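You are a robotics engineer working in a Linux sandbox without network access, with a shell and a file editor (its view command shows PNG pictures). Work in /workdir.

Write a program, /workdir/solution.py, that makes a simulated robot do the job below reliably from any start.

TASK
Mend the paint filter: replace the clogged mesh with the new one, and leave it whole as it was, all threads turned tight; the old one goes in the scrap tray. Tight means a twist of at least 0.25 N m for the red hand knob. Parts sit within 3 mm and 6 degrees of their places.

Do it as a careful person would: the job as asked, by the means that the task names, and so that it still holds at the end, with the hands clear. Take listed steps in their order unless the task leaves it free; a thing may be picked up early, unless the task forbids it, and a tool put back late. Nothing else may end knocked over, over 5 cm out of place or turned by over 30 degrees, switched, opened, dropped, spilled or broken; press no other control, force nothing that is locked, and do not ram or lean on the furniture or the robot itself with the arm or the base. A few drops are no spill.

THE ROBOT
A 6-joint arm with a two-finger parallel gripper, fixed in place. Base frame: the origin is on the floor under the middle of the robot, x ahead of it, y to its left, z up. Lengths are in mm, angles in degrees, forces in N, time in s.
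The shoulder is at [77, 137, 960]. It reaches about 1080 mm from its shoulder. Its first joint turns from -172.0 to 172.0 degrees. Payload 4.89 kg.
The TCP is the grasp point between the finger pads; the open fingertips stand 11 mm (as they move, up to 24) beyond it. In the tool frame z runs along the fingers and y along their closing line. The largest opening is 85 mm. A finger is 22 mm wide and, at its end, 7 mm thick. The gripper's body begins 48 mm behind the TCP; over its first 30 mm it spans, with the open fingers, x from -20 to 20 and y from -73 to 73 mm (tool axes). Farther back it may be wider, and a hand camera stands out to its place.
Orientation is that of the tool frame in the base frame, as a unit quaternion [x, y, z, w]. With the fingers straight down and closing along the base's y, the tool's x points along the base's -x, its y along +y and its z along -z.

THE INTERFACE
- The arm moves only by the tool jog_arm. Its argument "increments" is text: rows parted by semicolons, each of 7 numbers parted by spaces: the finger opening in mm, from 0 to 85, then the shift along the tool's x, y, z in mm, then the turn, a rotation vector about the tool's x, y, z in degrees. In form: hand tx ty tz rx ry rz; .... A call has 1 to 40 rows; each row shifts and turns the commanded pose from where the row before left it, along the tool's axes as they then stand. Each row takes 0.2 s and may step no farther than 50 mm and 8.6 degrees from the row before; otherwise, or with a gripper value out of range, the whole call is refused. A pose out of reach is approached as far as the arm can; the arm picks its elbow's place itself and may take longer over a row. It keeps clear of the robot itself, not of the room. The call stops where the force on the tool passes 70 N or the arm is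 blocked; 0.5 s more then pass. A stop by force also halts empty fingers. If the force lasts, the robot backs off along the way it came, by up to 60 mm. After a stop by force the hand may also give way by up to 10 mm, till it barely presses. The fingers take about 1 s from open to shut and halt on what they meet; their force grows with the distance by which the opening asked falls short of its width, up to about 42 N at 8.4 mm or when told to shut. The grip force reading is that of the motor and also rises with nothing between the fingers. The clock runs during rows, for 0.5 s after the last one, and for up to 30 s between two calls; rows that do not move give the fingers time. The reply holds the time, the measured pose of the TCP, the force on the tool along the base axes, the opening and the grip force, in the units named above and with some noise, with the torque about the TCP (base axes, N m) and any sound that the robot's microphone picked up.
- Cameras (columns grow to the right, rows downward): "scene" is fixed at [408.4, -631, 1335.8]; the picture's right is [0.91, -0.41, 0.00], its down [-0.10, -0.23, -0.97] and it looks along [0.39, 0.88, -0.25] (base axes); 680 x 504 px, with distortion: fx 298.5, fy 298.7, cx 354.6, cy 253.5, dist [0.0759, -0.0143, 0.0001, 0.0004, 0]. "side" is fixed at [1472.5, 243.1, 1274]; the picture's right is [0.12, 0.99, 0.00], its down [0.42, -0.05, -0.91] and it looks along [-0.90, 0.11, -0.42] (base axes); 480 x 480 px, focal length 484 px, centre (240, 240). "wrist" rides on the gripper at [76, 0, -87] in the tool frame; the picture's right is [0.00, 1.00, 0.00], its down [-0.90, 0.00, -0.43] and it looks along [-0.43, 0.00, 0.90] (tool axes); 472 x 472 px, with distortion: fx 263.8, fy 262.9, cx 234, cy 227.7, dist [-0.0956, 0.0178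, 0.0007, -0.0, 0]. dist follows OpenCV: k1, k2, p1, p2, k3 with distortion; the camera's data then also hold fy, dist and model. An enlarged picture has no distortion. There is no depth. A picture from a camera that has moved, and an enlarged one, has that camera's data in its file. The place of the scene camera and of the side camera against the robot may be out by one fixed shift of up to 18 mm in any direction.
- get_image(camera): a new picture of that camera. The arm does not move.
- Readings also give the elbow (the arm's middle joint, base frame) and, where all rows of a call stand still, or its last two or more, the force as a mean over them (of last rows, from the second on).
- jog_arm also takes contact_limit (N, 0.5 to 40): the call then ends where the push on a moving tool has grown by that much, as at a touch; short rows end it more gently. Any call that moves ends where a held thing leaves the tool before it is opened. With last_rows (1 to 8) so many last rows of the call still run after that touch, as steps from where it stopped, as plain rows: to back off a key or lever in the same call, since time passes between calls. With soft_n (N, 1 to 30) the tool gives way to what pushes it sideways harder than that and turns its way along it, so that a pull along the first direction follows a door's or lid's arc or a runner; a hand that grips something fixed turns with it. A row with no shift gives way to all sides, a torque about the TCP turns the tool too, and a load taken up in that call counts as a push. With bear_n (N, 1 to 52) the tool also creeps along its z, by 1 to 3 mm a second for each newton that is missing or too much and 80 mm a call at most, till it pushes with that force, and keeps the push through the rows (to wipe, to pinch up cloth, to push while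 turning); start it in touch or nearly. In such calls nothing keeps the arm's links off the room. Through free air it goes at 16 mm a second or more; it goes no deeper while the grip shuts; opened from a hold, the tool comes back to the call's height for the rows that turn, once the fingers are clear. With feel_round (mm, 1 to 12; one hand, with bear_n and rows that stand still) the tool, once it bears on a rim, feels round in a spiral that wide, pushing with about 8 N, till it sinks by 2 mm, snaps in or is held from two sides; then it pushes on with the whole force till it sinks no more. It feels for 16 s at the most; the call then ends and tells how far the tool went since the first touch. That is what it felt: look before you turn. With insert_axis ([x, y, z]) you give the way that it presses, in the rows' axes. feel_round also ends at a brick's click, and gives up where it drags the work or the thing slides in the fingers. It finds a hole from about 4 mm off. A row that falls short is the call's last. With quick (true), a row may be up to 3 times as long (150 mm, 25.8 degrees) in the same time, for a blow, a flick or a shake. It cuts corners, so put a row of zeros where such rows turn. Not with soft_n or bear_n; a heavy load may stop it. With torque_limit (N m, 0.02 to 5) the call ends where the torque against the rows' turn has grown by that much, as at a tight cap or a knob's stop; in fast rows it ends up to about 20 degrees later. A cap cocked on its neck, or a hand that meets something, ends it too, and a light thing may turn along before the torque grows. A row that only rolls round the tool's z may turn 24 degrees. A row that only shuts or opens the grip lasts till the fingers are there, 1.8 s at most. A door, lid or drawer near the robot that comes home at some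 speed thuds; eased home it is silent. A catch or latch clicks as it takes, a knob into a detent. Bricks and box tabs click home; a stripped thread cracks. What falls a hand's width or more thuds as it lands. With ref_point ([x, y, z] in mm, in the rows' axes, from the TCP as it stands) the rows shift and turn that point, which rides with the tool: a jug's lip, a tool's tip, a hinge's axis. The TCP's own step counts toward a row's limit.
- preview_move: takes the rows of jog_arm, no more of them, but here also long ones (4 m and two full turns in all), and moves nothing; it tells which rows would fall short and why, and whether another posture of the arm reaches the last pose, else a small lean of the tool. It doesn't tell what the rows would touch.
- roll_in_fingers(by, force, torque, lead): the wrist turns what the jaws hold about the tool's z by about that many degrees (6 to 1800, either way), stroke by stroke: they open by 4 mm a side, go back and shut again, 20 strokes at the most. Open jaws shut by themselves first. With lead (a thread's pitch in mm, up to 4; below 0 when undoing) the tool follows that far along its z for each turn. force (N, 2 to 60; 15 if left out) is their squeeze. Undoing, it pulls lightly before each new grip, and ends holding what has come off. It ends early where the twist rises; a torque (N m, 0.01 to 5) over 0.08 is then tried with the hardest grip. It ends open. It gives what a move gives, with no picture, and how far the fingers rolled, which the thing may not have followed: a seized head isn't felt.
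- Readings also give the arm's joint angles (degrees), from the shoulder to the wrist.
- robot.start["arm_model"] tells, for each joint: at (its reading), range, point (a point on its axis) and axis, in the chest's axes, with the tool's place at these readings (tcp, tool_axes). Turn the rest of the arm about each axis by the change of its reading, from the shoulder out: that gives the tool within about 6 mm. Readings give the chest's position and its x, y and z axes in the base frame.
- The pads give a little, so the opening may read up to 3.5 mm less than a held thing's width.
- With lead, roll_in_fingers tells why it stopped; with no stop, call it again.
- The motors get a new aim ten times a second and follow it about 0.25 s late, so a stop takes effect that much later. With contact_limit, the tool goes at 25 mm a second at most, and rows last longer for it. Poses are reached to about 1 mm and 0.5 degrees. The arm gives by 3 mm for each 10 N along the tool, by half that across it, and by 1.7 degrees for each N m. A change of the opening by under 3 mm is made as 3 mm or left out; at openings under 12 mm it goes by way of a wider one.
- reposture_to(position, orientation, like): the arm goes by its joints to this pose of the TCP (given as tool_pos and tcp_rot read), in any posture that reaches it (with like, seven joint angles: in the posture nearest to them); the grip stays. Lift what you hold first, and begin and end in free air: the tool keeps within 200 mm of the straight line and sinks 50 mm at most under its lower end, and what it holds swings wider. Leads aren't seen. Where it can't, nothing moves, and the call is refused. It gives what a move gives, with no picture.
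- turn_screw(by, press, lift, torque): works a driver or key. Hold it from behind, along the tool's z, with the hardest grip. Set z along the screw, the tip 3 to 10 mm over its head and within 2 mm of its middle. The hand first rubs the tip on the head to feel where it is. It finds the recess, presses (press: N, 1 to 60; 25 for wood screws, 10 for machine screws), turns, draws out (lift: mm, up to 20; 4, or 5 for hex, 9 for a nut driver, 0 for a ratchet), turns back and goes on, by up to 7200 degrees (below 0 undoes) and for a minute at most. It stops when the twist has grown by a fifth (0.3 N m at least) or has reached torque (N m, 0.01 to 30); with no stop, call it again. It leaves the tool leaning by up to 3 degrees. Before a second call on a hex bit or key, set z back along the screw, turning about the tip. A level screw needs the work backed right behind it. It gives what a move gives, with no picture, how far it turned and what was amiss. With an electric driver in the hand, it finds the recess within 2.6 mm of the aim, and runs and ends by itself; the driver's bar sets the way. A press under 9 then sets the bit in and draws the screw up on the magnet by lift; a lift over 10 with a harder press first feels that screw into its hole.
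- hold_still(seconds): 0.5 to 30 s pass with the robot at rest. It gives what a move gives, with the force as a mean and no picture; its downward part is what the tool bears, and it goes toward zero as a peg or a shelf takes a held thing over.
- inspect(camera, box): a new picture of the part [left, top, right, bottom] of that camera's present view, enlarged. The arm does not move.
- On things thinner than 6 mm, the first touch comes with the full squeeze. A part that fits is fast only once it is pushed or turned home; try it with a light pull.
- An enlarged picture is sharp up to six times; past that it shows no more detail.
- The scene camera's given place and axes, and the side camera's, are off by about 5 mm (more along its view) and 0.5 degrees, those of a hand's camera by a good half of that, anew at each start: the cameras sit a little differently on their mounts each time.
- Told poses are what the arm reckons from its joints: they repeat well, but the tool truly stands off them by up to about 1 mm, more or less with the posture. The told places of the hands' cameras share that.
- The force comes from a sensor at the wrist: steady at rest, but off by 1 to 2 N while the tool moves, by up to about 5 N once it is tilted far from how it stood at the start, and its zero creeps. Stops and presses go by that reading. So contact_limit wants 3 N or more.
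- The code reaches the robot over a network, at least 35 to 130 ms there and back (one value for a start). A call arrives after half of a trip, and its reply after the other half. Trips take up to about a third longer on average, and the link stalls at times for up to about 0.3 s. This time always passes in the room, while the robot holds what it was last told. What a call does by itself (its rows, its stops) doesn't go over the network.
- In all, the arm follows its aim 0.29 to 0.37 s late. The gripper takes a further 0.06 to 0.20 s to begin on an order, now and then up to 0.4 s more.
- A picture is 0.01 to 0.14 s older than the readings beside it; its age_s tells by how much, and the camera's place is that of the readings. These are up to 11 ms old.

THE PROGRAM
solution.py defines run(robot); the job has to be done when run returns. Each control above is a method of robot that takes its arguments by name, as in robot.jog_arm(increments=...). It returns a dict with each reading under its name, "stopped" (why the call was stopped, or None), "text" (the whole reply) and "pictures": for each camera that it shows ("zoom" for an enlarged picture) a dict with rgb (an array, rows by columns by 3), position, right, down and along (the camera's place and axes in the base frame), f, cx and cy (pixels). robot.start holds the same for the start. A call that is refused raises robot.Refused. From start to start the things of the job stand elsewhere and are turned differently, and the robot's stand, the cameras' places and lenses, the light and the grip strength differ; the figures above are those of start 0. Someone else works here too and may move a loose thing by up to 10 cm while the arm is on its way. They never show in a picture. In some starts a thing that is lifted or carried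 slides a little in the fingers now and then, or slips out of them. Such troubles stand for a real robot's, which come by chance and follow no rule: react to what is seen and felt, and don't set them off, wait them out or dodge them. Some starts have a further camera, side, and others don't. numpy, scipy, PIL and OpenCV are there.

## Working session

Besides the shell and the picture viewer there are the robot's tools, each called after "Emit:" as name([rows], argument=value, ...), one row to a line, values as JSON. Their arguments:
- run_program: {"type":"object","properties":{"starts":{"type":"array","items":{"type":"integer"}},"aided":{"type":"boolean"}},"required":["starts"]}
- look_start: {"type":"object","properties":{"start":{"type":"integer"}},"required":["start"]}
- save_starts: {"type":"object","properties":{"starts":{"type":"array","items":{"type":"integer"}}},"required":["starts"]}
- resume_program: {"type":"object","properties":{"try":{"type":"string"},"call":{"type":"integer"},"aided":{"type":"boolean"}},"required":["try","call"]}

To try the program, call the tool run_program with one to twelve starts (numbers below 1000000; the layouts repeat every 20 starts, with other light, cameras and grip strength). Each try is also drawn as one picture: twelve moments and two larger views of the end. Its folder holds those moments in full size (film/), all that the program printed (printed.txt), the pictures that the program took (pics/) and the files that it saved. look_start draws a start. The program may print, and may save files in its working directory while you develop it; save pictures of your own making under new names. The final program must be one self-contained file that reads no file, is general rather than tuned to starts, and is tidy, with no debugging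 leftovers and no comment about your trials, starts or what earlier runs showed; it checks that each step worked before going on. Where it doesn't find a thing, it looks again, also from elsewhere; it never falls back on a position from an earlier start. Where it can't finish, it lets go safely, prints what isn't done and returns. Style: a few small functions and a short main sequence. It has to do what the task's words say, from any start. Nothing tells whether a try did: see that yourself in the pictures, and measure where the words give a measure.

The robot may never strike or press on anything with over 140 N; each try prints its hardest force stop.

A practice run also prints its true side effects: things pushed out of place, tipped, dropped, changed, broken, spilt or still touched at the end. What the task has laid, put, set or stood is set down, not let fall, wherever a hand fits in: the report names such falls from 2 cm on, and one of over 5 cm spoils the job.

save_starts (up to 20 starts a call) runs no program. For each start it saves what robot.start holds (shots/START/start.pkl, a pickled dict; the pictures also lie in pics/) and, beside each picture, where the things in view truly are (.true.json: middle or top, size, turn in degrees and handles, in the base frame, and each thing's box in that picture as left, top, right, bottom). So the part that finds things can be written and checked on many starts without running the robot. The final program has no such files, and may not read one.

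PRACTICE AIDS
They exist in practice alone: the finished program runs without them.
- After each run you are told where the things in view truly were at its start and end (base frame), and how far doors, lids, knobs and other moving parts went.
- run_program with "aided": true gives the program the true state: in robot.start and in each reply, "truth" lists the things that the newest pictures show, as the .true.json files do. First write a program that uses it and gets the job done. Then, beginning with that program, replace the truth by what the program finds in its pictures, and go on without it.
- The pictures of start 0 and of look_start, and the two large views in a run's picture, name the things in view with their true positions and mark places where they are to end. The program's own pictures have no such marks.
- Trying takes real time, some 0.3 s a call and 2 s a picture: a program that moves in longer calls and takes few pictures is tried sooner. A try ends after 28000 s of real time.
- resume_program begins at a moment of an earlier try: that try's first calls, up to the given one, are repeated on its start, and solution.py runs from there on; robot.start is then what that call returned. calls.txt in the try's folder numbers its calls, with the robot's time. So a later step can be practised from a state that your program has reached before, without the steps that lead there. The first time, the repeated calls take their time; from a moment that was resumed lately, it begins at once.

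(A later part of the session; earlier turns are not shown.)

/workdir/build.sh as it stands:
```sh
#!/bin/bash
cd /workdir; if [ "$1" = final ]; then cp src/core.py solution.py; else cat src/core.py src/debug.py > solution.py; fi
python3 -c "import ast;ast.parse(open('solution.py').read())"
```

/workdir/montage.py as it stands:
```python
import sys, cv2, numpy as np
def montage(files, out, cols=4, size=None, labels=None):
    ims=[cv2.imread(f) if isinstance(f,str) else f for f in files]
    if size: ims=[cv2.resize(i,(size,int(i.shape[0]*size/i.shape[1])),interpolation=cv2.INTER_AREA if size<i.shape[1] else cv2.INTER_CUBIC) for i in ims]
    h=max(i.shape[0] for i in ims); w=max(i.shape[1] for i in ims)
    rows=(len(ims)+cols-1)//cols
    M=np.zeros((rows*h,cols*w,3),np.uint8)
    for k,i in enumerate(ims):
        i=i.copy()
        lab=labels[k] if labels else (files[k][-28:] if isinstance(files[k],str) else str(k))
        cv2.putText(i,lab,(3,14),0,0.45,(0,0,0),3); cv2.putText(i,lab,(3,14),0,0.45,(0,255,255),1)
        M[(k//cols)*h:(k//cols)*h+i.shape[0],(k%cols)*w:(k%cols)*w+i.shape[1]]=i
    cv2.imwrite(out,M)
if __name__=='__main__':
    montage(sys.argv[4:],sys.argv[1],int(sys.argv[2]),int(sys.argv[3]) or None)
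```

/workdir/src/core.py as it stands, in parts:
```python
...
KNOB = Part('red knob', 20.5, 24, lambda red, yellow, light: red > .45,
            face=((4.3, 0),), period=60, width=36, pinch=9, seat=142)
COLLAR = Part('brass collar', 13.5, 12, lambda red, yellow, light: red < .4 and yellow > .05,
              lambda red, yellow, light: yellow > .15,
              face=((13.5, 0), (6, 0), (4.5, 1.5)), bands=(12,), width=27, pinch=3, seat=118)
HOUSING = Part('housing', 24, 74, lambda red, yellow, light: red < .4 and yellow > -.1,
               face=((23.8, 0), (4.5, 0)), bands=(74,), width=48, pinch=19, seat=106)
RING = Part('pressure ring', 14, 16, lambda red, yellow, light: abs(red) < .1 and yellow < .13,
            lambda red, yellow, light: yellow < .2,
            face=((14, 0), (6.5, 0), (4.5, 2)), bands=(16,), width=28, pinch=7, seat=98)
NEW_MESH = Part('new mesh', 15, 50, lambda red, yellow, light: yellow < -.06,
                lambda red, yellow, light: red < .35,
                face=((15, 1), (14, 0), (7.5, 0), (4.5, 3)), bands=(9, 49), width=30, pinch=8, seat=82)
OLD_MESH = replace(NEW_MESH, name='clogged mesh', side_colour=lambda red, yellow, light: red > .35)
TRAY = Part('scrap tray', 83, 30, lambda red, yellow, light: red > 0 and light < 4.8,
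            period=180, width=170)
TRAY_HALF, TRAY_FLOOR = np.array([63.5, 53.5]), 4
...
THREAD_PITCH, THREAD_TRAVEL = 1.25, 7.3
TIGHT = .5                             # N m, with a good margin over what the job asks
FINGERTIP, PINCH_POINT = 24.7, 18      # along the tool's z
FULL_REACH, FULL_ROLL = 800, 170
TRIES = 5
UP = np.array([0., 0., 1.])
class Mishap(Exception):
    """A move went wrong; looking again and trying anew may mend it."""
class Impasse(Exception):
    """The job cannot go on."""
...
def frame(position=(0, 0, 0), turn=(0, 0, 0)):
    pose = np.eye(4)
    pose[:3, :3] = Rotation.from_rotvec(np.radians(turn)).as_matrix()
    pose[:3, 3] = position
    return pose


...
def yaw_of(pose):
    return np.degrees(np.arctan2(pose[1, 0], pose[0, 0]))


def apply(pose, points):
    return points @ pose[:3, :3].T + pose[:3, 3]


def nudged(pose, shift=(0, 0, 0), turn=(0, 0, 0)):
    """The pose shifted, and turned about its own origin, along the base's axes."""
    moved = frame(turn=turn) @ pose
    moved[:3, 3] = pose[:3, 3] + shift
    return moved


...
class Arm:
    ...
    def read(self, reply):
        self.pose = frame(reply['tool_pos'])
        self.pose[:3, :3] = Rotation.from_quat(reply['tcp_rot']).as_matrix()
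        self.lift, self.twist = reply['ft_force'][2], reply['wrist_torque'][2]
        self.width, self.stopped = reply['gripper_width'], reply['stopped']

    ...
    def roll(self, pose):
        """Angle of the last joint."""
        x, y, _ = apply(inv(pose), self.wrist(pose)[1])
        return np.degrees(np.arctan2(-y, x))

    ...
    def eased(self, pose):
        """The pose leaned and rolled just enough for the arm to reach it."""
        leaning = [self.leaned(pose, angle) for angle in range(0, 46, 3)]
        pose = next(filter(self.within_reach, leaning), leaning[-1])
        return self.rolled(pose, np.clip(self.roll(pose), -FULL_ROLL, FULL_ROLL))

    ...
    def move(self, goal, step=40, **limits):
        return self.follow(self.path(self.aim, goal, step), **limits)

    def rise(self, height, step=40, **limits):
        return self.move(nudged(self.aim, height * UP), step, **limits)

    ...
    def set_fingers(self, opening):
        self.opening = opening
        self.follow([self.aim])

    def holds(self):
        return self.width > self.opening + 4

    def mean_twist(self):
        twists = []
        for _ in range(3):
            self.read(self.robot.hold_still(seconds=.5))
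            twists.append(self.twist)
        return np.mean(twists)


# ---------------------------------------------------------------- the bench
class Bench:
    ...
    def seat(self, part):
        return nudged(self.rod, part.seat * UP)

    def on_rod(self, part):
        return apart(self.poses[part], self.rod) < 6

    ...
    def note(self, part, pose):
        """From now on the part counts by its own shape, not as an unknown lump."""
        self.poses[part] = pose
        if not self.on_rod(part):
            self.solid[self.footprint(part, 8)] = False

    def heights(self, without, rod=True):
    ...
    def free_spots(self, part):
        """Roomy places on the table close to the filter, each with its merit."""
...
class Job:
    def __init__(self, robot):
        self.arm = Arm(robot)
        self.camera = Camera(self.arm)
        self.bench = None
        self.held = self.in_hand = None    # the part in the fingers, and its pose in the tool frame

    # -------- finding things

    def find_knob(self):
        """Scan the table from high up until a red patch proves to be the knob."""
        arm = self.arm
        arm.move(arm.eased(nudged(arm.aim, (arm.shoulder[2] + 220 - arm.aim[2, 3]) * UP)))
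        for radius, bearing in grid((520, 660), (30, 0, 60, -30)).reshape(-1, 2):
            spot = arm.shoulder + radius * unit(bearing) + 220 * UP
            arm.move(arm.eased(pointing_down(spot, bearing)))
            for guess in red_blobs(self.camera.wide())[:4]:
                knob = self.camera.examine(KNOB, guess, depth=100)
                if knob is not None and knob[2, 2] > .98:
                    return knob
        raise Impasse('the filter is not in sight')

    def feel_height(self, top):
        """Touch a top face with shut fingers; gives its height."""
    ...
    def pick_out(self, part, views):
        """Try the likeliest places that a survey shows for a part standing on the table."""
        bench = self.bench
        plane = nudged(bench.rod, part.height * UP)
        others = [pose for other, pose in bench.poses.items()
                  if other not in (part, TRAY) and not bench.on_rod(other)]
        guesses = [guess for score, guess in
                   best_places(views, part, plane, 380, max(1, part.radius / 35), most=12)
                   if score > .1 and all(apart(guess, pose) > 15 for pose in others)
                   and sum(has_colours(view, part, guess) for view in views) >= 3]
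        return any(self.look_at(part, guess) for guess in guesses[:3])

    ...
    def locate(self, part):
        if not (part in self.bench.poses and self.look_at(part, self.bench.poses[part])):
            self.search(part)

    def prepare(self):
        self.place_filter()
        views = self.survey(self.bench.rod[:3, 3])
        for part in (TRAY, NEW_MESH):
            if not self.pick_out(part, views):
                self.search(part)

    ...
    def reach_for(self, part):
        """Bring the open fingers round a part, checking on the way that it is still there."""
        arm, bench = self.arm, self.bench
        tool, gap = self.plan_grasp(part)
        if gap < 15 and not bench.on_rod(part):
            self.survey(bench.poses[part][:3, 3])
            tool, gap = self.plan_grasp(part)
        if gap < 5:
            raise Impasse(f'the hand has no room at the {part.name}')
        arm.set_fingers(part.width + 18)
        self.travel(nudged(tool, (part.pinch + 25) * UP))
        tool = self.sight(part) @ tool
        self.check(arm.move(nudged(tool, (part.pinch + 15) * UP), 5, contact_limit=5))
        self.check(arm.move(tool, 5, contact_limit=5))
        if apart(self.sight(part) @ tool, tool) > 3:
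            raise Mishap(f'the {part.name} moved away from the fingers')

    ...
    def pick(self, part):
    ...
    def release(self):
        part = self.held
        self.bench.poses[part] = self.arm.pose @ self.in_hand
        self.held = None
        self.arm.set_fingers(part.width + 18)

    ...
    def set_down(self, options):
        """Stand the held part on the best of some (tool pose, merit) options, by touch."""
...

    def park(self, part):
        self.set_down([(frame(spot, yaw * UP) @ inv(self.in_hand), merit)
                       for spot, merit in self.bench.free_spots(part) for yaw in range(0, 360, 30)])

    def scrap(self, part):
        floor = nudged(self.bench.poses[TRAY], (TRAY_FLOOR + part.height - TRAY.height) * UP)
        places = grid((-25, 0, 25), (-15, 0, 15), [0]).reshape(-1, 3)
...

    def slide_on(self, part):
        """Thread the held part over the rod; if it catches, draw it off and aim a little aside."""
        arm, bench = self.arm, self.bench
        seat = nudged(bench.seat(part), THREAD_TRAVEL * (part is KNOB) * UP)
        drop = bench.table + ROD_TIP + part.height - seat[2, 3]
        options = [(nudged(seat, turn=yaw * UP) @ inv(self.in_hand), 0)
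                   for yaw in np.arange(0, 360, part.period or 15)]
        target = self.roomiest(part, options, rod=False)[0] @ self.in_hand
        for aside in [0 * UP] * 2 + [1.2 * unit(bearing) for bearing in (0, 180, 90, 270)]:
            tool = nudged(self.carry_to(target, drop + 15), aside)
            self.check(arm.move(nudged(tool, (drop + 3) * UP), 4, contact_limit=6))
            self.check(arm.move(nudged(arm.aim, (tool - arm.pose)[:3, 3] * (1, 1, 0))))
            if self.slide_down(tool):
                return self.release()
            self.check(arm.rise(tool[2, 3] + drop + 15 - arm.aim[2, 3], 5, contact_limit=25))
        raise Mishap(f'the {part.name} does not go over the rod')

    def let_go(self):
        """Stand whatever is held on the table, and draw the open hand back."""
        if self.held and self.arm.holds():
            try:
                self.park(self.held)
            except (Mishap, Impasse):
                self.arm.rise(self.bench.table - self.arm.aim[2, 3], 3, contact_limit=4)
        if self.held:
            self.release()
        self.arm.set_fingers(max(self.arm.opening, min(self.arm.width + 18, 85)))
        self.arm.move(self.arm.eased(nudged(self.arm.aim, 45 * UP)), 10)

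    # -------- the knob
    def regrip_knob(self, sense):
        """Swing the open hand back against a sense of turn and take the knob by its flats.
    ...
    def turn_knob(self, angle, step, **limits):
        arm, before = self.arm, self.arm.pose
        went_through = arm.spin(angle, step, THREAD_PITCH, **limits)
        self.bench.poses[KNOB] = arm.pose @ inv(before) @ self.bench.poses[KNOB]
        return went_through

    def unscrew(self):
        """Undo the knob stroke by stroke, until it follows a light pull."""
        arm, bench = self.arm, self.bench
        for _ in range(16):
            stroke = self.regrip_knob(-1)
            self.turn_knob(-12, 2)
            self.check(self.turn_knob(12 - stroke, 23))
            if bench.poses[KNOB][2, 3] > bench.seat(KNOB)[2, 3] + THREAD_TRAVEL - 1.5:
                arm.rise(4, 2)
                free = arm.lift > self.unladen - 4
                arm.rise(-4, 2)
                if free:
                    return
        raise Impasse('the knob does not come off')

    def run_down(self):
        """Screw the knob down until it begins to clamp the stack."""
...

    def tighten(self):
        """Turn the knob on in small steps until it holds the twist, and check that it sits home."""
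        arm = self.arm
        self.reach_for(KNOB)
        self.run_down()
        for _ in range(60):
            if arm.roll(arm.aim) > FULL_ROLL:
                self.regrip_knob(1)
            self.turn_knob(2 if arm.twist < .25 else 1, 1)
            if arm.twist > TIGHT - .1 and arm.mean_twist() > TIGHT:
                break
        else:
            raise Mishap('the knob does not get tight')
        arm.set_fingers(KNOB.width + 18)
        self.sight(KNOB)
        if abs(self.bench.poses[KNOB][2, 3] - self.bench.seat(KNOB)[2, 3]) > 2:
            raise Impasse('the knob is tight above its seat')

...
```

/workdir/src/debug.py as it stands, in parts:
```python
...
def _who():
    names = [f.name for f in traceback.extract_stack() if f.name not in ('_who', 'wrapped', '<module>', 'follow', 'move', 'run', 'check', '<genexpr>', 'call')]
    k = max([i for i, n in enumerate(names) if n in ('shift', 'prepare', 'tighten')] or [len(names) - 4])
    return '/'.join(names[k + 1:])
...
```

```bash
cd /workdir && python3 - <<'EOF'
import re
p='src/core.py'; s=open(p).read()
def rep(a,b,n=1):
    global s
    assert s.count(a)==n,(a,s.count(a))
    s=s.replace(a,b)
rep("FINGERTIP, PINCH_POINT = 24.7, 18 ","FINGERTIP, PINCH_POINT = 24, 17.5 ")
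rep('''
    def mean_twist(self):
        twists = []
        for _ in range(3):
            self.read(self.robot.hold_still(seconds=.5))
            twists.append(self.twist)
        return np.mean(twists)
''','')
rep('''        """From now on the part counts by its own shape, not as an unknown lump."""
        self.poses[part] = pose
''','''        """From now on the part counts by its own shape, not as an unknown lump."""
        if part is TRAY:
            pose = frame(np.r_[pose[:2, 3], self.table + TRAY.height], yaw_of(pose) * UP)
        self.poses[part] = pose
''')
rep('''        self.held = self.in_hand = None    # the part in the fingers, and its pose in the tool frame
''','''        self.held = self.in_hand = None    # the part in the fingers, and its pose in the tool frame
        self.unladen = 0                   # upward force read with the hand empty
        self.twist_held = 0                # what the knob has stood
''')
rep('''    def park(self, part):
        self.set_down([(frame(spot, yaw * UP) @ inv(self.in_hand), merit)
                       for spot, merit in self.bench.free_spots(part) for yaw in range(0, 360, 30)])

    def scrap(self, part):
        floor''','''    def park(self):
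        self.set_down([(frame(spot, yaw * UP) @ inv(self.in_hand), merit)
                       for spot, merit in self.bench.free_spots(self.held)
                       for yaw in range(0, 360, 30)])

    def take_off(self, part):
        self.pick(part)
        self.park()

    def scrap(self, part):
        self.pick(part)
        self.locate(TRAY)
        floor''')
rep('''    def slide_on(self, part):
        """Thread the held part over the rod; if it catches, draw it off and aim a little aside."""
        arm, bench = self.arm, self.bench
''','''    def fit(self, part):
        """Thread a part over the rod; if it catches, draw it off and aim a little aside."""
        arm, bench = self.arm, self.bench
        self.pick(part)
''')
rep('''        if self.held and self.arm.holds():
            try:
                self.park(self.held)
            except (Mishap, Impasse):
                self.arm.rise(self.bench.table - self.arm.aim[2, 3], 3, contact_limit=4)
        if self.held:
            self.release()
        self.arm.set_fingers(max(self.arm.opening, min(self.arm.width + 18, 85)))
        self.arm.move(self.arm.eased(nudged(self.arm.aim, 45 * UP)), 10)
''','''        arm = self.arm
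        if self.held and arm.holds():
            try:
                self.park()
            except (Mishap, Impasse):
                arm.rise(self.bench.table - arm.aim[2, 3], 3, contact_limit=4)
        if self.held:
            self.release()
        elif arm.holds():
            arm.set_fingers(min(arm.width + 18, 85))
        arm.move(arm.eased(nudged(arm.aim, 45 * UP)), 10)
''')
i=s.index("    def tighten(self):")
s=s[:i]+'''    def tighten(self, knob):
        """Run the knob down and turn it on in small steps until it stands the twist."""
        arm, twists = self.arm, [0] * 4
        if not self.bench.on_rod(knob):
            self.persist(knob, self.fit, self.is_seated)
        self.reach_for(knob)
        self.run_down()
        while self.twist_held < TIGHT:
            if len(twists) > 60:
                raise Mishap('the knob does not get tight')
            if arm.roll(arm.aim) > FULL_ROLL:
                self.regrip_knob(1)
            self.turn_knob(1.9, 1)
            twists.append(arm.twist)
            self.twist_held = np.mean(twists[-4:])

    # -------- checking each step

    def over_seat(self, part):
        return self.bench.poses[part][2, 3] - self.bench.seat(part)[2, 3]

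    def is_parked(self, part):
        return not self.bench.on_rod(part)

    def is_scrapped(self, part):
        self.locate(TRAY)
        place = apply(inv(self.bench.poses[TRAY]), self.bench.poses[part][:3, 3])
        return (abs(place[:2]) < TRAY_HALF - 10).all()

    def is_seated(self, part):
        return (self.bench.on_rod(part)
                and abs(self.over_seat(part) - THREAD_TRAVEL * (part is KNOB)) < 2.5)

    def is_tight(self, knob):
        return self.twist_held >= TIGHT and abs(self.over_seat(knob)) < 2

    def persist(self, part, action, succeeded):
        """Work on a part and look at it, until it is as it should be."""
        for _ in range(TRIES):
            try:
                action(part)
            except Mishap as mishap:
                print(f'Looking again: {mishap}.')
            self.let_go()
            self.locate(part)
            if succeeded(part):
                return
        raise Impasse(f'the {part.name} does not get to its place')


def run(robot):
    job = Job(robot)
    steps = [(f'take off the {part.name}', part, job.take_off, job.is_parked)
             for part in (KNOB, COLLAR, HOUSING, RING)]
    steps += [('scrap the clogged mesh', OLD_MESH, job.scrap, job.is_scrapped)]
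    steps += [(f'fit the {part.name}', part, job.fit, job.is_seated)
              for part in (NEW_MESH, RING, HOUSING, COLLAR, KNOB)]
    steps += [('tighten the knob', KNOB, job.tighten, job.is_tight)]
    try:
        job.prepare()
        while steps:
            job.persist(*steps[0][1:])
            print('Done:', steps.pop(0)[0])
    except (Mishap, Impasse, robot.Refused) as trouble:
        print(f'Stopped, as {trouble}. Not done:', '; '.join(step[0] for step in steps))
    job.let_go()
'''
rep("if bench.poses[KNOB][2, 3] > bench.seat(KNOB)[2, 3] + THREAD_TRAVEL - 1.5:","if self.over_seat(KNOB) > THREAD_TRAVEL - 1.5:")
rep('''        arm, bench = self.arm, self.bench
        for _ in range(16):
            stroke = self.regrip_knob(-1)''','''        arm = self.arm
        for _ in range(16):
            stroke = self.regrip_knob(-1)''')
rep('''        bench = self.bench
        for _ in range(16):
            stroke = self.regrip_knob(1)
            gap = bench.poses[KNOB][2, 3] - bench.seat(KNOB)[2, 3]
''','''        for _ in range(16):
            stroke = self.regrip_knob(1)
            gap = self.over_seat(KNOB)
''')
open(p,'w').write(s)
p='src/debug.py'; s=open(p).read()
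rep("('shift', 'prepare', 'tighten')","('persist', 'prepare')")
open(p,'w').write(s)
EOF
./build.sh; grep -n "is_scrapped" -A4 src/core.py | head -20
```

```text
931:    def is_scrapped(self, part):
932-        self.locate(TRAY)
933-        place = apply(inv(self.bench.poses[TRAY]), self.bench.poses[part][:3, 3])
934-        return (abs(place[:2]) < TRAY_HALF - 10).all()
935-
--
961:    steps += [('scrap the clogged mesh', OLD_MESH, job.scrap, job.is_scrapped)]
962-    steps += [(f'fit the {part.name}', part, job.fit, job.is_seated)
963-              for part in (NEW_MESH, RING, HOUSING, COLLAR, KNOB)]
964-    steps += [('tighten the knob', KNOB, job.tighten, job.is_tight)]
965-    try:
```

Emit:
run_program(starts=[0,2,4,7,15,5,19,3], aided=true)

```text
start 0: the program ran to its end; ended at 880 s after 404 calls; force stops 0; side effects: none; picture: runs/014_start0/film.png
truly, at the start (base frame, mm): new mesh middle [758.0, 515.0, 760.0], turned -160.0 degrees; filter housing middle [660.0, 375.0, 804.0], turned 0.0 degrees; brass seal collar middle [660.0, 375.0, 847.0], turned 0.0 degrees; red hand knob middle [660.0, 375.0, 865.0], turned 0.0 degrees; scrap tray top [826.0, 295.0, 739.0], turned 3.0 degrees; steel upright middle [400.0, 310.0, 827.0], turned 0.0 degrees; upright socket box middle [305.0, 238.0, 790.0], turned 0.0 degrees; steel upright middle [310.0, 310.0, 827.0], turned 0.0 degrees; steel upright middle [400.0, 400.0, 827.0], turned 0.0 degrees
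truly, at the end (base frame, mm): new mesh middle [660.0, 375.0, 792.0], turned 124.0 degrees; filter housing middle [660.0, 375.0, 804.0], turned -10.0 degrees; brass seal collar middle [661.0, 375.0, 847.0], turned 0.0 degrees; red hand knob middle [660.0, 375.0, 865.0], turned 29.0 degrees; clogged mesh middle [827.0, 294.0, 764.0], turned -90.0 degrees; scrap tray top [826.0, 295.0, 739.0], turned 3.0 degrees; steel upright middle [400.0, 400.0, 827.0], turned 0.0 degrees; scrap tray middle [826.0, 295.0, 750.0], turned 3.0 degrees; steel upright middle [400.0, 310.0, 827.0], turned 0.0 degrees; leaflet middle [775.0, 670.0, 868.0], turned 4.0 degrees; rock wool slab middle [355.0, 510.0, 826.0], turned 0.0 degrees; steel upright middle [310.0, 400.0, 827.0], turned 0.0 degrees; black leakage switch middle [978.0, 330.0, 772.0], turned 0.0 degrees; steel upright middle [310.0, 310.0, 827.0], turned 0.0 degrees; white blanking piece middle [965.0, 470.0, 746.0], turned 0.0 degrees; upright socket box middle [305.0, 238.0, 790.0], turned 0.0 degrees

start 2: the program ran to its end; ended at 443 s after 207 calls; force stops 0; side effects: db blank0 tipped; db blank0 was pushed out of place; pf old was dropped, not set down; picture: runs/014_start2/film.png
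truly, at the start (base frame, mm): new mesh middle [585.0, 461.0, 760.0], turned 89.0 degrees; filter housing middle [710.0, 475.0, 804.0], turned 0.0 degrees; brass seal collar middle [710.0, 475.0, 847.0], turned 0.0 degrees; red hand knob middle [710.0, 475.0, 865.0], turned 0.0 degrees; scrap tray top [820.0, 616.0, 739.0], turned -3.0 degrees; steel upright middle [360.0, 410.0, 827.0], turned 0.0 degrees; steel upright middle [360.0, 500.0, 827.0], turned 0.0 degrees; steel upright middle [450.0, 410.0, 827.0], turned 0.0 degrees; steel upright middle [450.0, 500.0, 827.0], turned 0.0 degrees; rock wool slab middle [405.0, 610.0, 826.0], turned 0.0 degrees; upright socket box middle [355.0, 338.0, 790.0], turned 0.0 degrees
truly, at the end (base frame, mm): new mesh middle [585.0, 461.0, 760.0], turned 89.0 degrees; white pressure ring middle [605.0, 370.0, 743.0], turned -90.0 degrees; filter housing middle [785.0, 370.0, 772.0], turned -90.0 degrees; brass seal collar middle [695.0, 369.0, 741.0], turned -83.0 degrees; red hand knob middle [635.0, 581.0, 747.0], turned 120.0 degrees; clogged mesh middle [1060.0, 496.0, 750.0], turned 171.0 degrees; scrap tray top [820.0, 615.0, 739.0], turned -3.0 degrees; leaflet middle [768.0, 803.0, 868.0], turned -1.0 degrees; scrap tray middle [820.0, 615.0, 750.0], turned -3.0 degrees; white blanking piece middle [1070.0, 565.0, 746.0], turned 178.0 degrees; surge protector base middle [1098.0, 570.0, 763.0], turned 0.0 degrees
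Looking again: the arm was stopped: None.
Stopped, as the arm was stopped: stopped in row 2: the arm was blocked (upper arm on something outside); the commanded pose is now the measured one. Not done: scrap the clogged mesh; fit the new mesh; fit the pressure ring; fit the housing; fit the brass collar; fit the red knob; tighten the knob

start 4: the program ran to its end; ended at 781 s after 383 calls; force stops 0; side effects: none; picture: runs/014_start4/film.png
truly, at the start (base frame, mm): new mesh middle [520.0, 305.0, 760.0], turned -62.0 degrees; filter housing middle [610.0, 375.0, 804.0], turned 0.0 degrees; brass seal collar middle [610.0, 375.0, 847.0], turned 0.0 degrees; red hand knob middle [610.0, 375.0, 865.0], turned 0.0 degrees; scrap tray top [800.0, 303.0, 739.0], turned 25.0 degrees; steel upright middle [350.0, 310.0, 827.0], turned 0.0 degrees; steel upright middle [350.0, 400.0, 827.0], turned 0.0 degrees; steel upright middle [260.0, 310.0, 827.0], turned 0.0 degrees; upright socket box middle [255.0, 238.0, 790.0], turned 0.0 degrees; steel upright middle [260.0, 400.0, 827.0], turned 0.0 degrees
truly, at the end (base frame, mm): new mesh middle [610.0, 375.0, 792.0], turned 74.0 degrees; filter housing middle [610.0, 375.0, 804.0], turned 15.0 degrees; brass seal collar middle [611.0, 375.0, 847.0], turned 0.0 degrees; red hand knob middle [610.0, 375.0, 865.0], turned 28.0 degrees; clogged mesh middle [801.0, 302.0, 764.0], turned -60.0 degrees; scrap tray top [800.0, 303.0, 739.0], turned 25.0 degrees; steel upright middle [350.0, 400.0, 827.0], turned 0.0 degrees; leaflet middle [639.0, 647.0, 868.0], turned 16.0 degrees; steel upright middle [350.0, 310.0, 827.0], turned 0.0 degrees; scrap tray middle [800.0, 303.0, 750.0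], turned 25.0 degrees; rock wool slab middle [305.0, 510.0, 826.0], turned 0.0 degrees; steel upright middle [260.0, 400.0, 827.0], turned 0.0 degrees; black leakage switch middle [928.0, 330.0, 772.0], turned 0.0 degrees; steel upright middle [260.0, 310.0, 827.0], turned 0.0 degrees; white blanking piece middle [915.0, 470.0, 746.0], turned 0.0 degrees; upright socket box middle [255.0, 238.0, 790.0], turned 0.0 degrees

start 7: the program ran to its end; ended at 841 s after 409 calls; force stops 0; side effects: none; picture: runs/014_start7/film.png
truly, at the start (base frame, mm): new mesh middle [674.0, 231.0, 760.0], turned 75.0 degrees; filter housing middle [660.0, 375.0, 804.0], turned 0.0 degrees; brass seal collar middle [660.0, 375.0, 847.0], turned 0.0 degrees; red hand knob middle [660.0, 375.0, 865.0], turned 0.0 degrees; scrap tray top [841.0, 302.0, 739.0], turned -21.0 degrees; steel upright middle [400.0, 310.0, 827.0], turned 0.0 degrees
truly, at the end (base frame, mm): new mesh middle [660.0, 375.0, 792.0], turned -164.0 degrees; filter housing middle [660.0, 375.0, 804.0], turned 15.0 degrees; brass seal collar middle [661.0, 375.0, 847.0], turned -15.0 degrees; red hand knob middle [660.0, 375.0, 865.0], turned 27.0 degrees; clogged mesh middle [839.0, 302.0, 764.0], turned 0.0 degrees; scrap tray top [841.0, 302.0, 739.0], turned -21.0 degrees; steel upright middle [400.0, 400.0, 827.0], turned 0.0 degrees; scrap tray middle [841.0, 302.0, 750.0], turned -21.0 degrees; steel upright middle [400.0, 310.0, 827.0], turned 0.0 degrees; rock wool slab middle [355.0, 510.0, 826.0], turned 0.0 degrees; leaflet middle [663.0, 734.0, 868.0], turned 3.0 degrees; black leakage switch middle [978.0, 330.0, 772.0], turned 0.0 degrees; steel upright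 middle [310.0, 400.0, 827.0], turned 0.0 degrees; steel upright middle [310.0, 310.0, 827.0], turned 0.0 degrees; white blanking piece middle [965.0, 470.0, 746.0], turned 0.0 degrees; upright socket box middle [305.0, 238.0, 790.0], turned 0.0 degrees
Looking again: the new mesh cannot be made out in the fingers.

start 15: the program ran to its end; ended at 872 s after 424 calls; force stops 0; side effects: none; picture: runs/014_start15/film.png
truly, at the start (base frame, mm): new mesh middle [783.0, 60.0, 760.0], turned 89.0 degrees; filter housing middle [732.0, 11.0, 804.0], turned -45.0 degrees; brass seal collar middle [732.0, 11.0, 847.0], turned -45.0 degrees; red hand knob middle [732.0, 11.0, 865.0], turned -45.0 degrees; scrap tray top [813.0, -118.0, 739.0], turned -58.0 degrees; steel upright middle [438.0, 212.0, 827.0], turned -45.0 degrees; steel upright middle [502.0, 276.0, 827.0], turned -45.0 degrees; steel upright middle [502.0, 149.0, 827.0], turned -45.0 degrees; upright socket box middle [384.0, 165.0, 790.0], turned -45.0 degrees; steel upright middle [566.0, 212.0, 827.0], turned -45.0 degrees; rock wool slab middle [612.0, 322.0, 826.0], turned -45.0 degrees; short top track middle [217.0, 344.0, 748.0], turned -45.0 degrees
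truly, at the end (base frame, mm): new mesh middle [732.0, 11.0, 792.0], turned -136.0 degrees; filter housing middle [731.0, 11.0, 804.0], turned -135.0 degrees; brass seal collar middle [732.0, 11.0, 847.0], turned -6.0 degrees; red hand knob middle [732.0, 11.0, 865.0], turned 41.0 degrees; clogged mesh middle [813.0, -118.0, 764.0], turned -60.0 degrees; scrap tray top [813.0, -118.0, 739.0], turned -58.0 degrees; scrap tray middle [813.0, -118.0, 750.0], turned -58.0 degrees; leaflet middle [921.0, 207.0, 868.0], turned -31.0 degrees; steel upright middle [566.0, 212.0, 827.0], turned -45.0 degrees; steel upright middle [502.0, 149.0, 827.0], turned -45.0 degrees; rock wool slab middle [612.0, 322.0, 826.0], turned -45.0 degrees; black leakage switch middle [925.0, -246.0, 772.0], turned -45.0 degrees; steel upright middle [502.0, 276.0, 827.0], turned -45.0 degrees; steel upright middle [438.0, 212.0, 827.0], turned -45.0 degrees; white blanking piece middle [1015.0, -138.0, 746.0], turned -45.0 degrees; upright socket box middle [384.0, 165.0, 790.0], turned -45.0 degrees
Looking again: the brass collar is not where it was.

start 5: the program ran to its end; ended at 19 s after 20 calls; force stops 0; side effects: none; picture: runs/014_start5/film.png
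truly, at the start (base frame, mm): new mesh middle [437.0, 487.0, 760.0], turned 32.0 degrees; filter housing middle [610.0, 525.0, 804.0], turned 0.0 degrees; brass seal collar middle [610.0, 525.0, 847.0], turned 0.0 degrees; red hand knob middle [610.0, 525.0, 865.0], turned 0.0 degrees; scrap tray top [789.0, 624.0, 739.0], turned -20.0 degrees; steel upright middle [350.0, 460.0, 827.0], turned 0.0 degrees
truly, at the end (base frame, mm): new mesh middle [437.0, 487.0, 760.0], turned 32.0 degrees; filter housing middle [610.0, 525.0, 804.0], turned 0.0 degrees; brass seal collar middle [610.0, 525.0, 847.0], turned 0.0 degrees; red hand knob middle [610.0, 525.0, 865.0], turned 0.0 degrees; scrap tray top [789.0, 624.0, 739.0], turned -20.0 degrees; leaflet middle [617.0, 961.0, 868.0], turned -19.0 degrees; rock wool slab middle [305.0, 660.0, 826.0], turned 0.0 degrees; scrap tray middle [789.0, 624.0, 750.0], turned -20.0 degrees; steel upright middle [350.0, 550.0, 827.0], turned 0.0 degrees
Stopped, as the knob cannot be made out from nearby. Not done: take off the red knob; take off the brass collar; take off the housing; take off the pressure ring; scrap the clogged mesh; fit the new mesh; fit the pressure ring; fit the housing; fit the brass collar; fit the red knob; tighten the knob

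start 19: the program ran to its end; ended at 785 s after 398 calls; force stops 0; side effects: none; picture: runs/014_start19/film.png
truly, at the start (base frame, mm): new mesh middle [843.0, 426.0, 760.0], turned -117.0 degrees; filter housing middle [710.0, 375.0, 804.0], turned 0.0 degrees; brass seal collar middle [710.0, 375.0, 847.0], turned 0.0 degrees; red hand knob middle [710.0, 375.0, 865.0], turned 0.0 degrees; scrap tray top [570.0, 401.0, 739.0], turned 92.0 degrees; steel upright middle [450.0, 310.0, 827.0], turned 0.0 degrees; steel upright middle [450.0, 400.0, 827.0], turned 0.0 degrees; steel upright middle [360.0, 310.0, 827.0], turned 0.0 degrees; steel upright middle [360.0, 400.0, 827.0], turned 0.0 degrees; rock wool slab middle [405.0, 510.0, 826.0], turned 0.0 degrees; upright socket box middle [355.0, 238.0, 790.0], turned 0.0 degrees; scrap tray middle [570.0, 401.0, 750.0], turned 92.0 degrees
truly, at the end (base frame, mm): new mesh middle [710.0, 375.0, 792.0], turned -119.0 degrees; filter housing middle [709.0, 375.0, 804.0], turned 0.0 degrees; brass seal collar middle [710.0, 374.0, 847.0], turned -1.0 degrees; red hand knob middle [710.0, 375.0, 865.0], turned 27.0 degrees; clogged mesh middle [571.0, 401.0, 764.0], turned 60.0 degrees; scrap tray top [570.0, 401.0, 739.0], turned 92.0 degrees; scrap tray middle [570.0, 401.0, 750.0], turned 92.0 degrees; steel upright middle [450.0, 400.0, 827.0], turned 0.0 degrees; steel upright middle [450.0, 310.0, 827.0], turned 0.0 degrees; rock wool slab middle [405.0, 510.0, 826.0], turned 0.0 degrees; leaflet middle [684.0, 724.0, 868.0], turned 19.0 degrees; black leakage switch middle [1028.0, 330.0, 772.0], turned 0.0 degrees; steel upright middle [360.0, 400.0, 827.0], turned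 0.0 degrees; steel upright middle [360.0, 310.0, 827.0], turned 0.0 degrees; white blanking piece middle [1015.0, 470.0, 746.0], turned 0.0 degrees; upright socket box middle [355.0, 238.0, 790.0], turned 0.0 degrees
Looking again: the brass collar slipped out of the fingers.

start 3: the program ran to its end; ended at 787 s after 381 calls; force stops 0; side effects: none; picture: runs/014_start3/film.png
truly, at the start (base frame, mm): new mesh middle [403.0, 711.0, 760.0], turned 132.0 degrees; filter housing middle [560.0, 525.0, 804.0], turned 0.0 degrees; brass seal collar middle [560.0, 525.0, 847.0], turned 0.0 degrees; red hand knob middle [560.0, 525.0, 865.0], turned 0.0 degrees; scrap tray top [721.0, 519.0, 739.0], turned 10.0 degrees
truly, at the end (base frame, mm): new mesh middle [560.0, 525.0, 792.0], turned 86.0 degrees; filter housing middle [561.0, 525.0, 804.0], turned 0.0 degrees; brass seal collar middle [560.0, 525.0, 847.0], turned -135.0 degrees; red hand knob middle [560.0, 525.0, 865.0], turned 88.0 degrees; clogged mesh middle [721.0, 518.0, 764.0], turned -30.0 degrees; scrap tray top [721.0, 519.0, 739.0], turned 10.0 degrees; scrap tray middle [721.0, 519.0, 750.0], turned 10.0 degrees; steel upright middle [300.0, 550.0, 827.0], turned 0.0 degrees; steel upright middle [300.0, 460.0, 827.0], turned 0.0 degrees; rock wool slab middle [255.0, 660.0, 826.0], turned 0.0 degrees; steel upright middle [210.0, 550.0, 827.0], turned 0.0 degrees; black leakage switch middle [878.0, 480.0, 772.0], turned 0.0 degrees; steel upright middle [210.0, 460.0, 827.0], turned 0.0 degrees; white blanking piece middle [865.0, 620.0, 746.0], turned 0.0 degrees; leaflet middle [632.0, 894.0, 868.0], turned -4.0 degrees; upright socket box middle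 [205.0, 388.0, 790.0], turned 0.0 degrees
```

```bash
cd /workdir; cat runs/014_start5/log.txt | cut -c1-200; echo; tail -n 42 runs/014_start2/log.txt | cut -c1-240
```

```text
2 2s place_filter/find_knob [ 515.9  173.2 1180. ] tilt 0.0 j6 4.9 F [ 0.1 -0.2 -0.1] T 0.0 w 85.3  
3 4s place_filter/find_knob [ 510.4  260.  1180.1] tilt 0.1 j6 -14.7 F [ 0.7 -0.6  0.2] T 0.0 w 85.3  
5    SEE red knob NONE [771.8 335.7 961.5] off [-40.  -10.   46.9] turn [ -5.6 -11.8  26.2] sc 0.19 q 0.29 err [ 164.4 -189.8   84.8]
6    SEE red knob NONE [669.9 647.3 693.9] off [ 17.7  43.2 -58.4] turn [ 2.8 -4.5  0. ] sc 0.22 q 0.34 err [  60.9  122.9 -183. ]
7    SEE red knob ok [ 572.5 1118.8  604.9] off [  2.8  61.2 -51.2] turn [ -1.9   1.3 -22.2] sc 0.20 q 0.43 err [ -37.8  593.5 -272.1]
8 11s place_filter [557.1 920.8 869. ] tilt 35.1 j6 -3.6 F [-0.7 -3.6  1.2] T 0.11 w 86.0  ['out of reach, approached as far as the arm can: row 19 (row 19: joint 3 at its end (1 is at the shoulder); 
9    SEE red knob NONE [ 579.7 1128.6  592.5] off [  7.2   9.8 -12.4] turn [ -3.2   2.2 -40.4] sc 0.08 q 0.07 err [ -31.   603.1 -284.5]
10 12s place_filter [557.2 922.2 866.8] tilt 35.5 j6 -3.6 F [-0.3 -3.9  2. ] T 0.17 w 86.0  ['out of reach, approached as far as the arm can: row 1 (row 1: joint 3 at its end (1 is at the shoulder); s
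11    SEE red knob NONE [ 577.4 1104.1  603.9] off [  4.9 -14.7  -1. ] turn [ 2.3  2.1 -9.7] sc 0.08 q 0.07 err [ -33.   579.6 -273. ]
12 13s place_filter [557.2 923.2 865. ] tilt 36.0 j6 -2.0 F [ 0.  -2.8  1.7] T 0.11 w 86.0  ['out of reach, approached as far as the arm can: row 1 (row 1: joint 3 at its end (1 is at the shoulder); s
13    SEE red knob NONE [ 586.4 1115.7  603.7] off [13.9 -3.1 -1.2] turn [  1.6   1.5 -10.3] sc 0.09 q 0.07 err [ -23.9  591.  -273.3]
14 15s place_filter [555.7 924.6 863.6] tilt 36.3 j6 -0.7 F [-0.5 -3.4  2.3] T 0.14 w 86.4  ['out of reach, approached as far as the arm can: row 1 (row 1: joint 3 at its end (1 is at the shoulder); s
15    SEE red knob NONE [ 572.7 1128.1  591. ] off [  0.2   9.3 -13.9] turn [ -1.9   1.3 -22.9] sc 0.02 q 0.00 err [ -37.6  602.8 -286. ]
16 16s place_filter [555.3 926.  862.4] tilt 36.7 j6 -2.1 F [-1.3 -4.6  3.7] T 0.19 w 86.4  ['out of reach, approached as far as the arm can: row 1 (row 1: joint 3 at its end (1 is at the shoulder); s
17    SEE red knob NONE [ 579.9 1112.5  604.9] off [ 7.4 -6.3 -0. ] turn [-1.8  1.5 -8.3] sc 0.03 q 0.00 err [ -30.4  587.1 -272.1]
18 17s place_filter [555.2 926.1 857.7] tilt 36.4 j6 -2.1 F [-0.6 -3.2  1.7] T 0.08 w 86.0  ['out of reach, approached as far as the arm can: row 1 (row 1: joint 3 at its end (1 is at the shoulder); s
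19    SEE red knob NONE [ 572.3 1097.3  618.9] off [ -0.2 -21.5  13.9] turn [-1.7  1.6 -0.9] sc 0.03 q 0.00 err [ -38.   572.  -258.1]
## Stopped, as the knob cannot be made out from nearby. Not done: take off the red knob; take off the brass collar; take off the housing; take off the pressure ring; scrap the clogged mesh; fit the ne
20 20s _run_module_as_main/_run_code/let_go [554.8 925.6 902.3] tilt 45.3 j6 -2.0 F [ 0.  -2.1 -1.3] T 0.08 w 85.3  

171    SEE pressure ring ok [708.5 476.2 896.8] off [-0.6  0.4  0.3] turn [ 0.1  0.  -0.1] sc 0.55 q 0.87 err [-1.5  1.2 -0.2]
   HOLD [-0.2  1.2 11. ] axis [0.  0.1]
   PLAN pressure ring [602.6 370.3 761.6] roll 82 tilt 0 gap 15
172 372s take_off/park/set_down/carry_to/travel/fly [602.2 370.4 917.7] tilt 0.1 j6 82.3 F [ 0.4  0.  -0.8] T 0.02 w 28.1  
173 374s take_off/park/set_down/carry_to/travel [602.8 370.7 786. ] tilt 0.1 j6 82.2 F [-0.1  0.  -0.5] T 0.04 w 28.1  
174    SEE pressure ring ok [601.7 370.5 774.9] off [-2.2 -0.7 -0.1] turn [ -0.   -0.  -90.1] sc 0.63 q 0.92 err [-1.3  1.5 -0.1]
   HOLD [ 0.3 -1.1 11.1] axis [0.1 0.1]
175 377s take_off/park/set_down [604.1 370.9 766. ] tilt 0.1 j6 82.2 F [-0.1 -0.1 -0.5] T 0.03 w 28.1  
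176 379s take_off/park/set_down/rise [604.  370.9 762.1] tilt 0.1 j6 82.2 F [-0.1 -0.2 -0.4] T 0.03 w 28.1 stopped in row 8: the force on the tool changed by as much a 
177 381s take_off/park/set_down/release/set_fingers [604.  370.9 762.1] tilt 0.1 j6 82.2 F [-0.2 -0.4 -0.5] T 0.03 w 45.6  
178 383s let_go [604.3 370.8 807. ] tilt 0.1 j6 82.2 F [-0.2 -0.1 -1.1] T 0.0 w 45.6  
179 385s locate/look_at/fly [603.5 370.7 809.3] tilt 0.1 j6 82.2 F [ 0.1  0.1 -0.9] T 0.01 w 45.6  
180    SEE pressure ring ok [603.2 370.4 750.6] off [ 0.3 -0.2 -0.4] turn [  0.   -0.1 -90.1] sc 0.61 q 0.95 err [-1.8  0.4 -0.4]
## Done: take off the pressure ring
   PLAN clogged mesh [708.7 475.8 826.1] roll -3 tilt 0 gap 35
181 387s scrap/pick/reach_for/set_fingers [603.5 370.7 809.3] tilt 0.1 j6 82.2 F [ 0.1  0.  -1. ] T 0.01 w 48.6  
182 392s scrap/pick/reach_for/travel/fly [709.3 475.7 919. ] tilt 0.3 j6 -3.2 F [-0.1 -0.1 -0.3] T 0.02 w 48.6  
183 394s scrap/pick/reach_for/travel [709.  475.7 859.1] tilt 0.3 j6 -3.2 F [ 0.3  0.  -0.4] T 0.03 w 48.6  
184    SEE clogged mesh ok [708.7 475.6 816.6] off [-0.1 -0.1 -0. ] turn [-0.1 -0.3 -0.1] sc 0.36 q 0.70 err [-1.2  0.6 -0.4]
185 396s scrap/pick/reach_for [708.8 475.5 849.1] tilt 0.3 j6 -3.1 F [ 0.  -0.3 -0.5] T 0.03 w 48.6  
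186 398s scrap/pick/reach_for [708.9 475.6 826.3] tilt 0.3 j6 -3.1 F [ 0.  -0.2 -0.2] T 0.02 w 48.6  
187    SEE clogged mesh ok [708.8 475.8 816.4] off [ 0.1  0.2 -0.2] turn [ 0.2 -0.4 -0.1] sc 0.40 q 0.69 err [-1.   0.9 -0.6]
188 400s scrap/pick/close_on/set_fingers [709.1 475.3 826.5] tilt 0.3 j6 -3.1 F [ 1.  -1.2  0.1] T 0.02 w 30.0  
189 406s scrap/pick/rise [708.5 475.9 941.1] tilt 0.3 j6 -3.1 F [-0.1 -0.1 -1.1] T 0.01 w 30.0  
190    SEE clogged mesh ok [707.7 476.9 931.3] off [-0.4  0.5  0.3] turn [ 0.3 -0.4 -0.1] sc 0.38 q 0.84 err [-1.1  1.  -0.7]
   HOLD [0.2 1.3 9.8] axis [0.2 0. ]
191 412s scrap/locate/look_at/fly [877.4 652.1 960.1] tilt 47.8 j6 0.9 F [-1.4  0.9 -2.1] T -0.13 w 29.3  
192    SEE scrap tray NONE [821.7 622.2 765.2] off [2.8 4.8 0.6] turn [10.5  2.6  3. ] sc 0.14 q 0.22 err [0.9 8.9 0.4]
193 419s scrap/locate/search/survey/fly [ 889.2  690.9 1093.4] tilt 73.4 j6 73.1 F [-1.1  1.8 -2.5] T -0.25 w 29.3  ['out of reach, approached as far as the arm can: row 21 (row 21: joint 3 at its end (1 is at the shoulder); sho']
195 421s scrap/locate/search/survey/fly [ 887.5  689.6 1103.4] tilt 77.0 j6 72.9 F [-1.3  2.  -2.7] T -0.31 w 29.3  ['out of reach, approached as far as the arm can: row 2 (row 2: joint 3 at its end (1 is at the shoulder); short']
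197 423s scrap/locate/search/survey/fly [ 886.4  688.4 1111.4] tilt 80.2 j6 73.1 F [-1.6  1.8 -2.7] T -0.29 w 29.3  ['out of reach, approached as far as the arm can: row 2 (row 2: joint 3 at its end (1 is at the shoulder); short']
199 424s scrap/locate/search/survey/fly [ 884.2  687.5 1111.4] tilt 83.9 j6 73.1 F [-1.   2.2 -2.8] T -0.29 w 29.3  ['out of reach, approached as far as the arm can: row 2 (row 2: joint 3 at its end (1 is at the shoulder); short']
201 426s scrap/locate/search/survey/fly [ 881.3  683.9 1110.9] tilt 88.1 j6 73.2 F [-1.4  2.4 -2.5] T -0.35 w 29.3  ['out of reach, approached as far as the arm can: row 4 (row 4: joint 3 at its end (1 is at the shoulder); short']
## Looking again: the arm was stopped: None.
   PLAN clogged mesh [543.5 552.  794.4] roll -141 tilt 0 gap 18
202 428s let_go/park/set_down/carry_to/travel/fly [ 880.   682.8 1114.1] tilt 89.2 j6 73.1 F [-0.9  2.5 -2.8] T -0.32 w 29.3  ['out of reach, approached as far as the arm can: row 1 (row 1: joint 3 at its end (1 is at the shoulder); short']
203 435s let_go/rise [ 876.8  682.4 1029.7] tilt 89.6 j6 73.1 F [-1.2  1.9 -5.7] T -0.25 w 29.3 stopped in row 32: the arm was blocked (upper arm on somethi ['the upper arm leant on something, up to 73 N', 'hardest press of base, trunk or a
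204 437s let_go/release/set_fingers [ 876.6  682.2 1036.6] tilt 90.1 j6 73.3 F [-1.2  2.3 -2.3] T -0.31 w 47.9  ['the upper arm leant on something, up to 68 N', 'heard: thud', 'hardest press of base, trunk or arm so far: 72 N', 'stops so fa
205 439s let_go [ 875.8  683.  1059. ] tilt 90.9 j6 73.2 F [-1.3  2.4 -2.6] T -0.34 w 47.9 stopped in row 2: the arm was blocked (upper arm on somethin ['out of reach, approached as far as the arm can: row 2 (row 2: joint 3 at its end (1 is
206 441s locate/look_at/fly [ 876.2  682.7 1077.5] tilt 91.4 j6 73.2 F [-1.   2.5 -2.7] T -0.33 w 47.9 stopped in row 2: the arm was blocked (upper arm on somethin ['out of reach, approached as far as the arm can: row 1 (row 1: joint 3 at i
## Stopped, as the arm was stopped: stopped in row 2: the arm was blocked (upper arm on something outside); the commanded pose is now the measured one. Not done: scrap the clogged mesh; fit the new mesh; fit the pressure ring; fit the housi
207 443s _run_module_as_main/_run_code/let_go [ 874.1  682.5 1105.3] tilt 92.5 j6 73.4 F [-1.2  2.7 -2.9] T -0.36 w 47.9 stopped in row 2: the arm was blocked (upper arm on somethin ['out of reach, approached as far as the arm can: row 2 (r
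```

View /workdir/runs/014_start2/film.png

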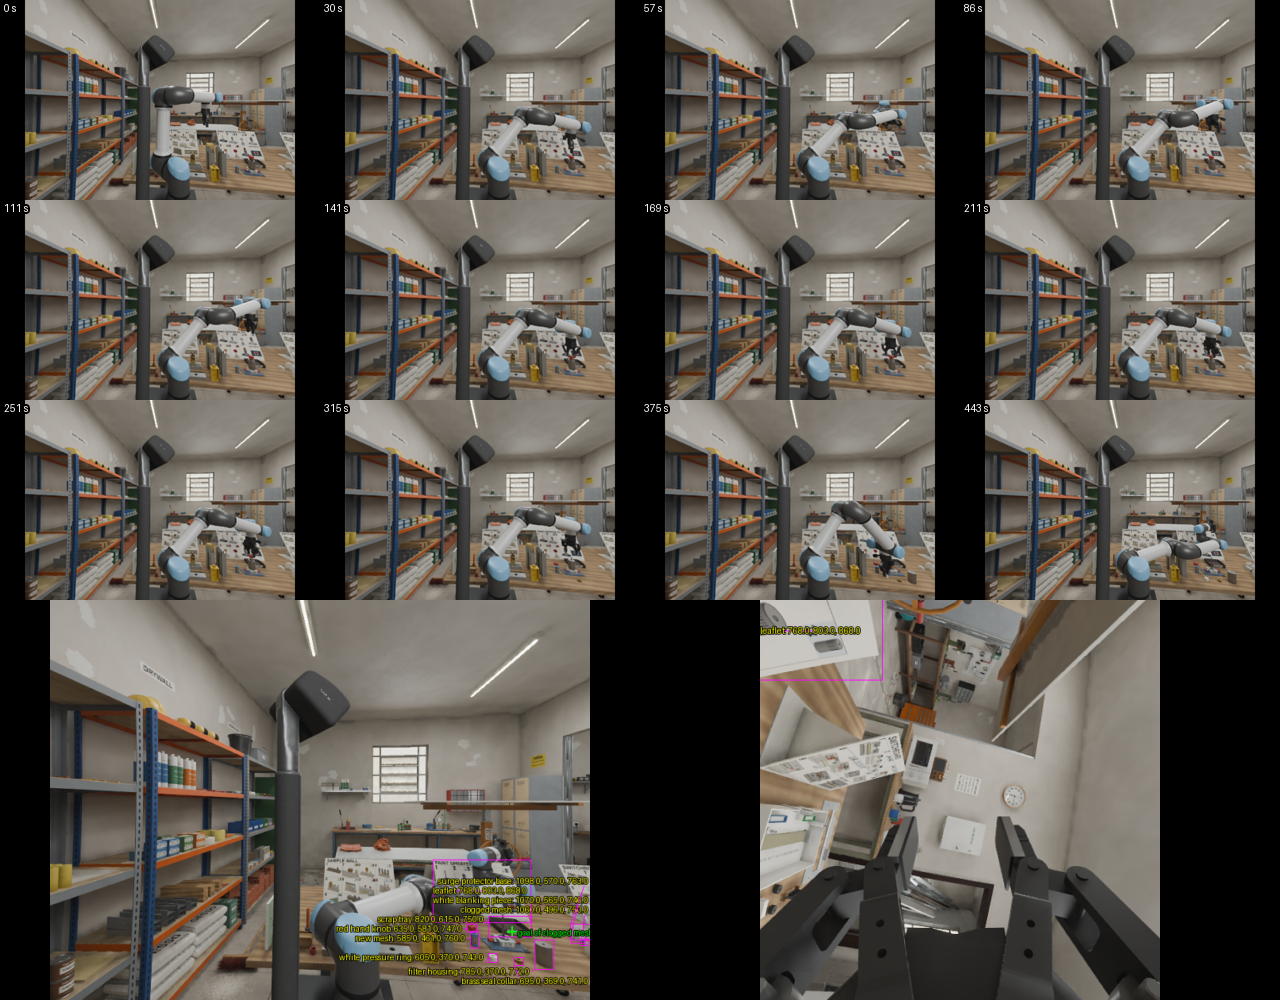

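```bash
cd /workdir && ls runs/014_start5/pics | head -30 && python3 montage.py tmp/m.png 2 600 $(ls runs/014_start5/pics/*.png | head -7 | tail -4)
```

```text
000_scene.json
000_scene.png
000_side.json
000_side.png
000_wrist.json
000_wrist.png
001_wrist.json
001_wrist.png
004_wrist.json
004_wrist.png
005_zoom.json
005_zoom.png
006_zoom.json
006_zoom.png
007_zoom.json
007_zoom.png
011_zoom.json
011_zoom.png
013_zoom.json
013_zoom.png
015_zoom.json
015_zoom.png
017_zoom.json
017_zoom.png
020_zoom.json
020_zoom.png
022_zoom.json
022_zoom.png
```

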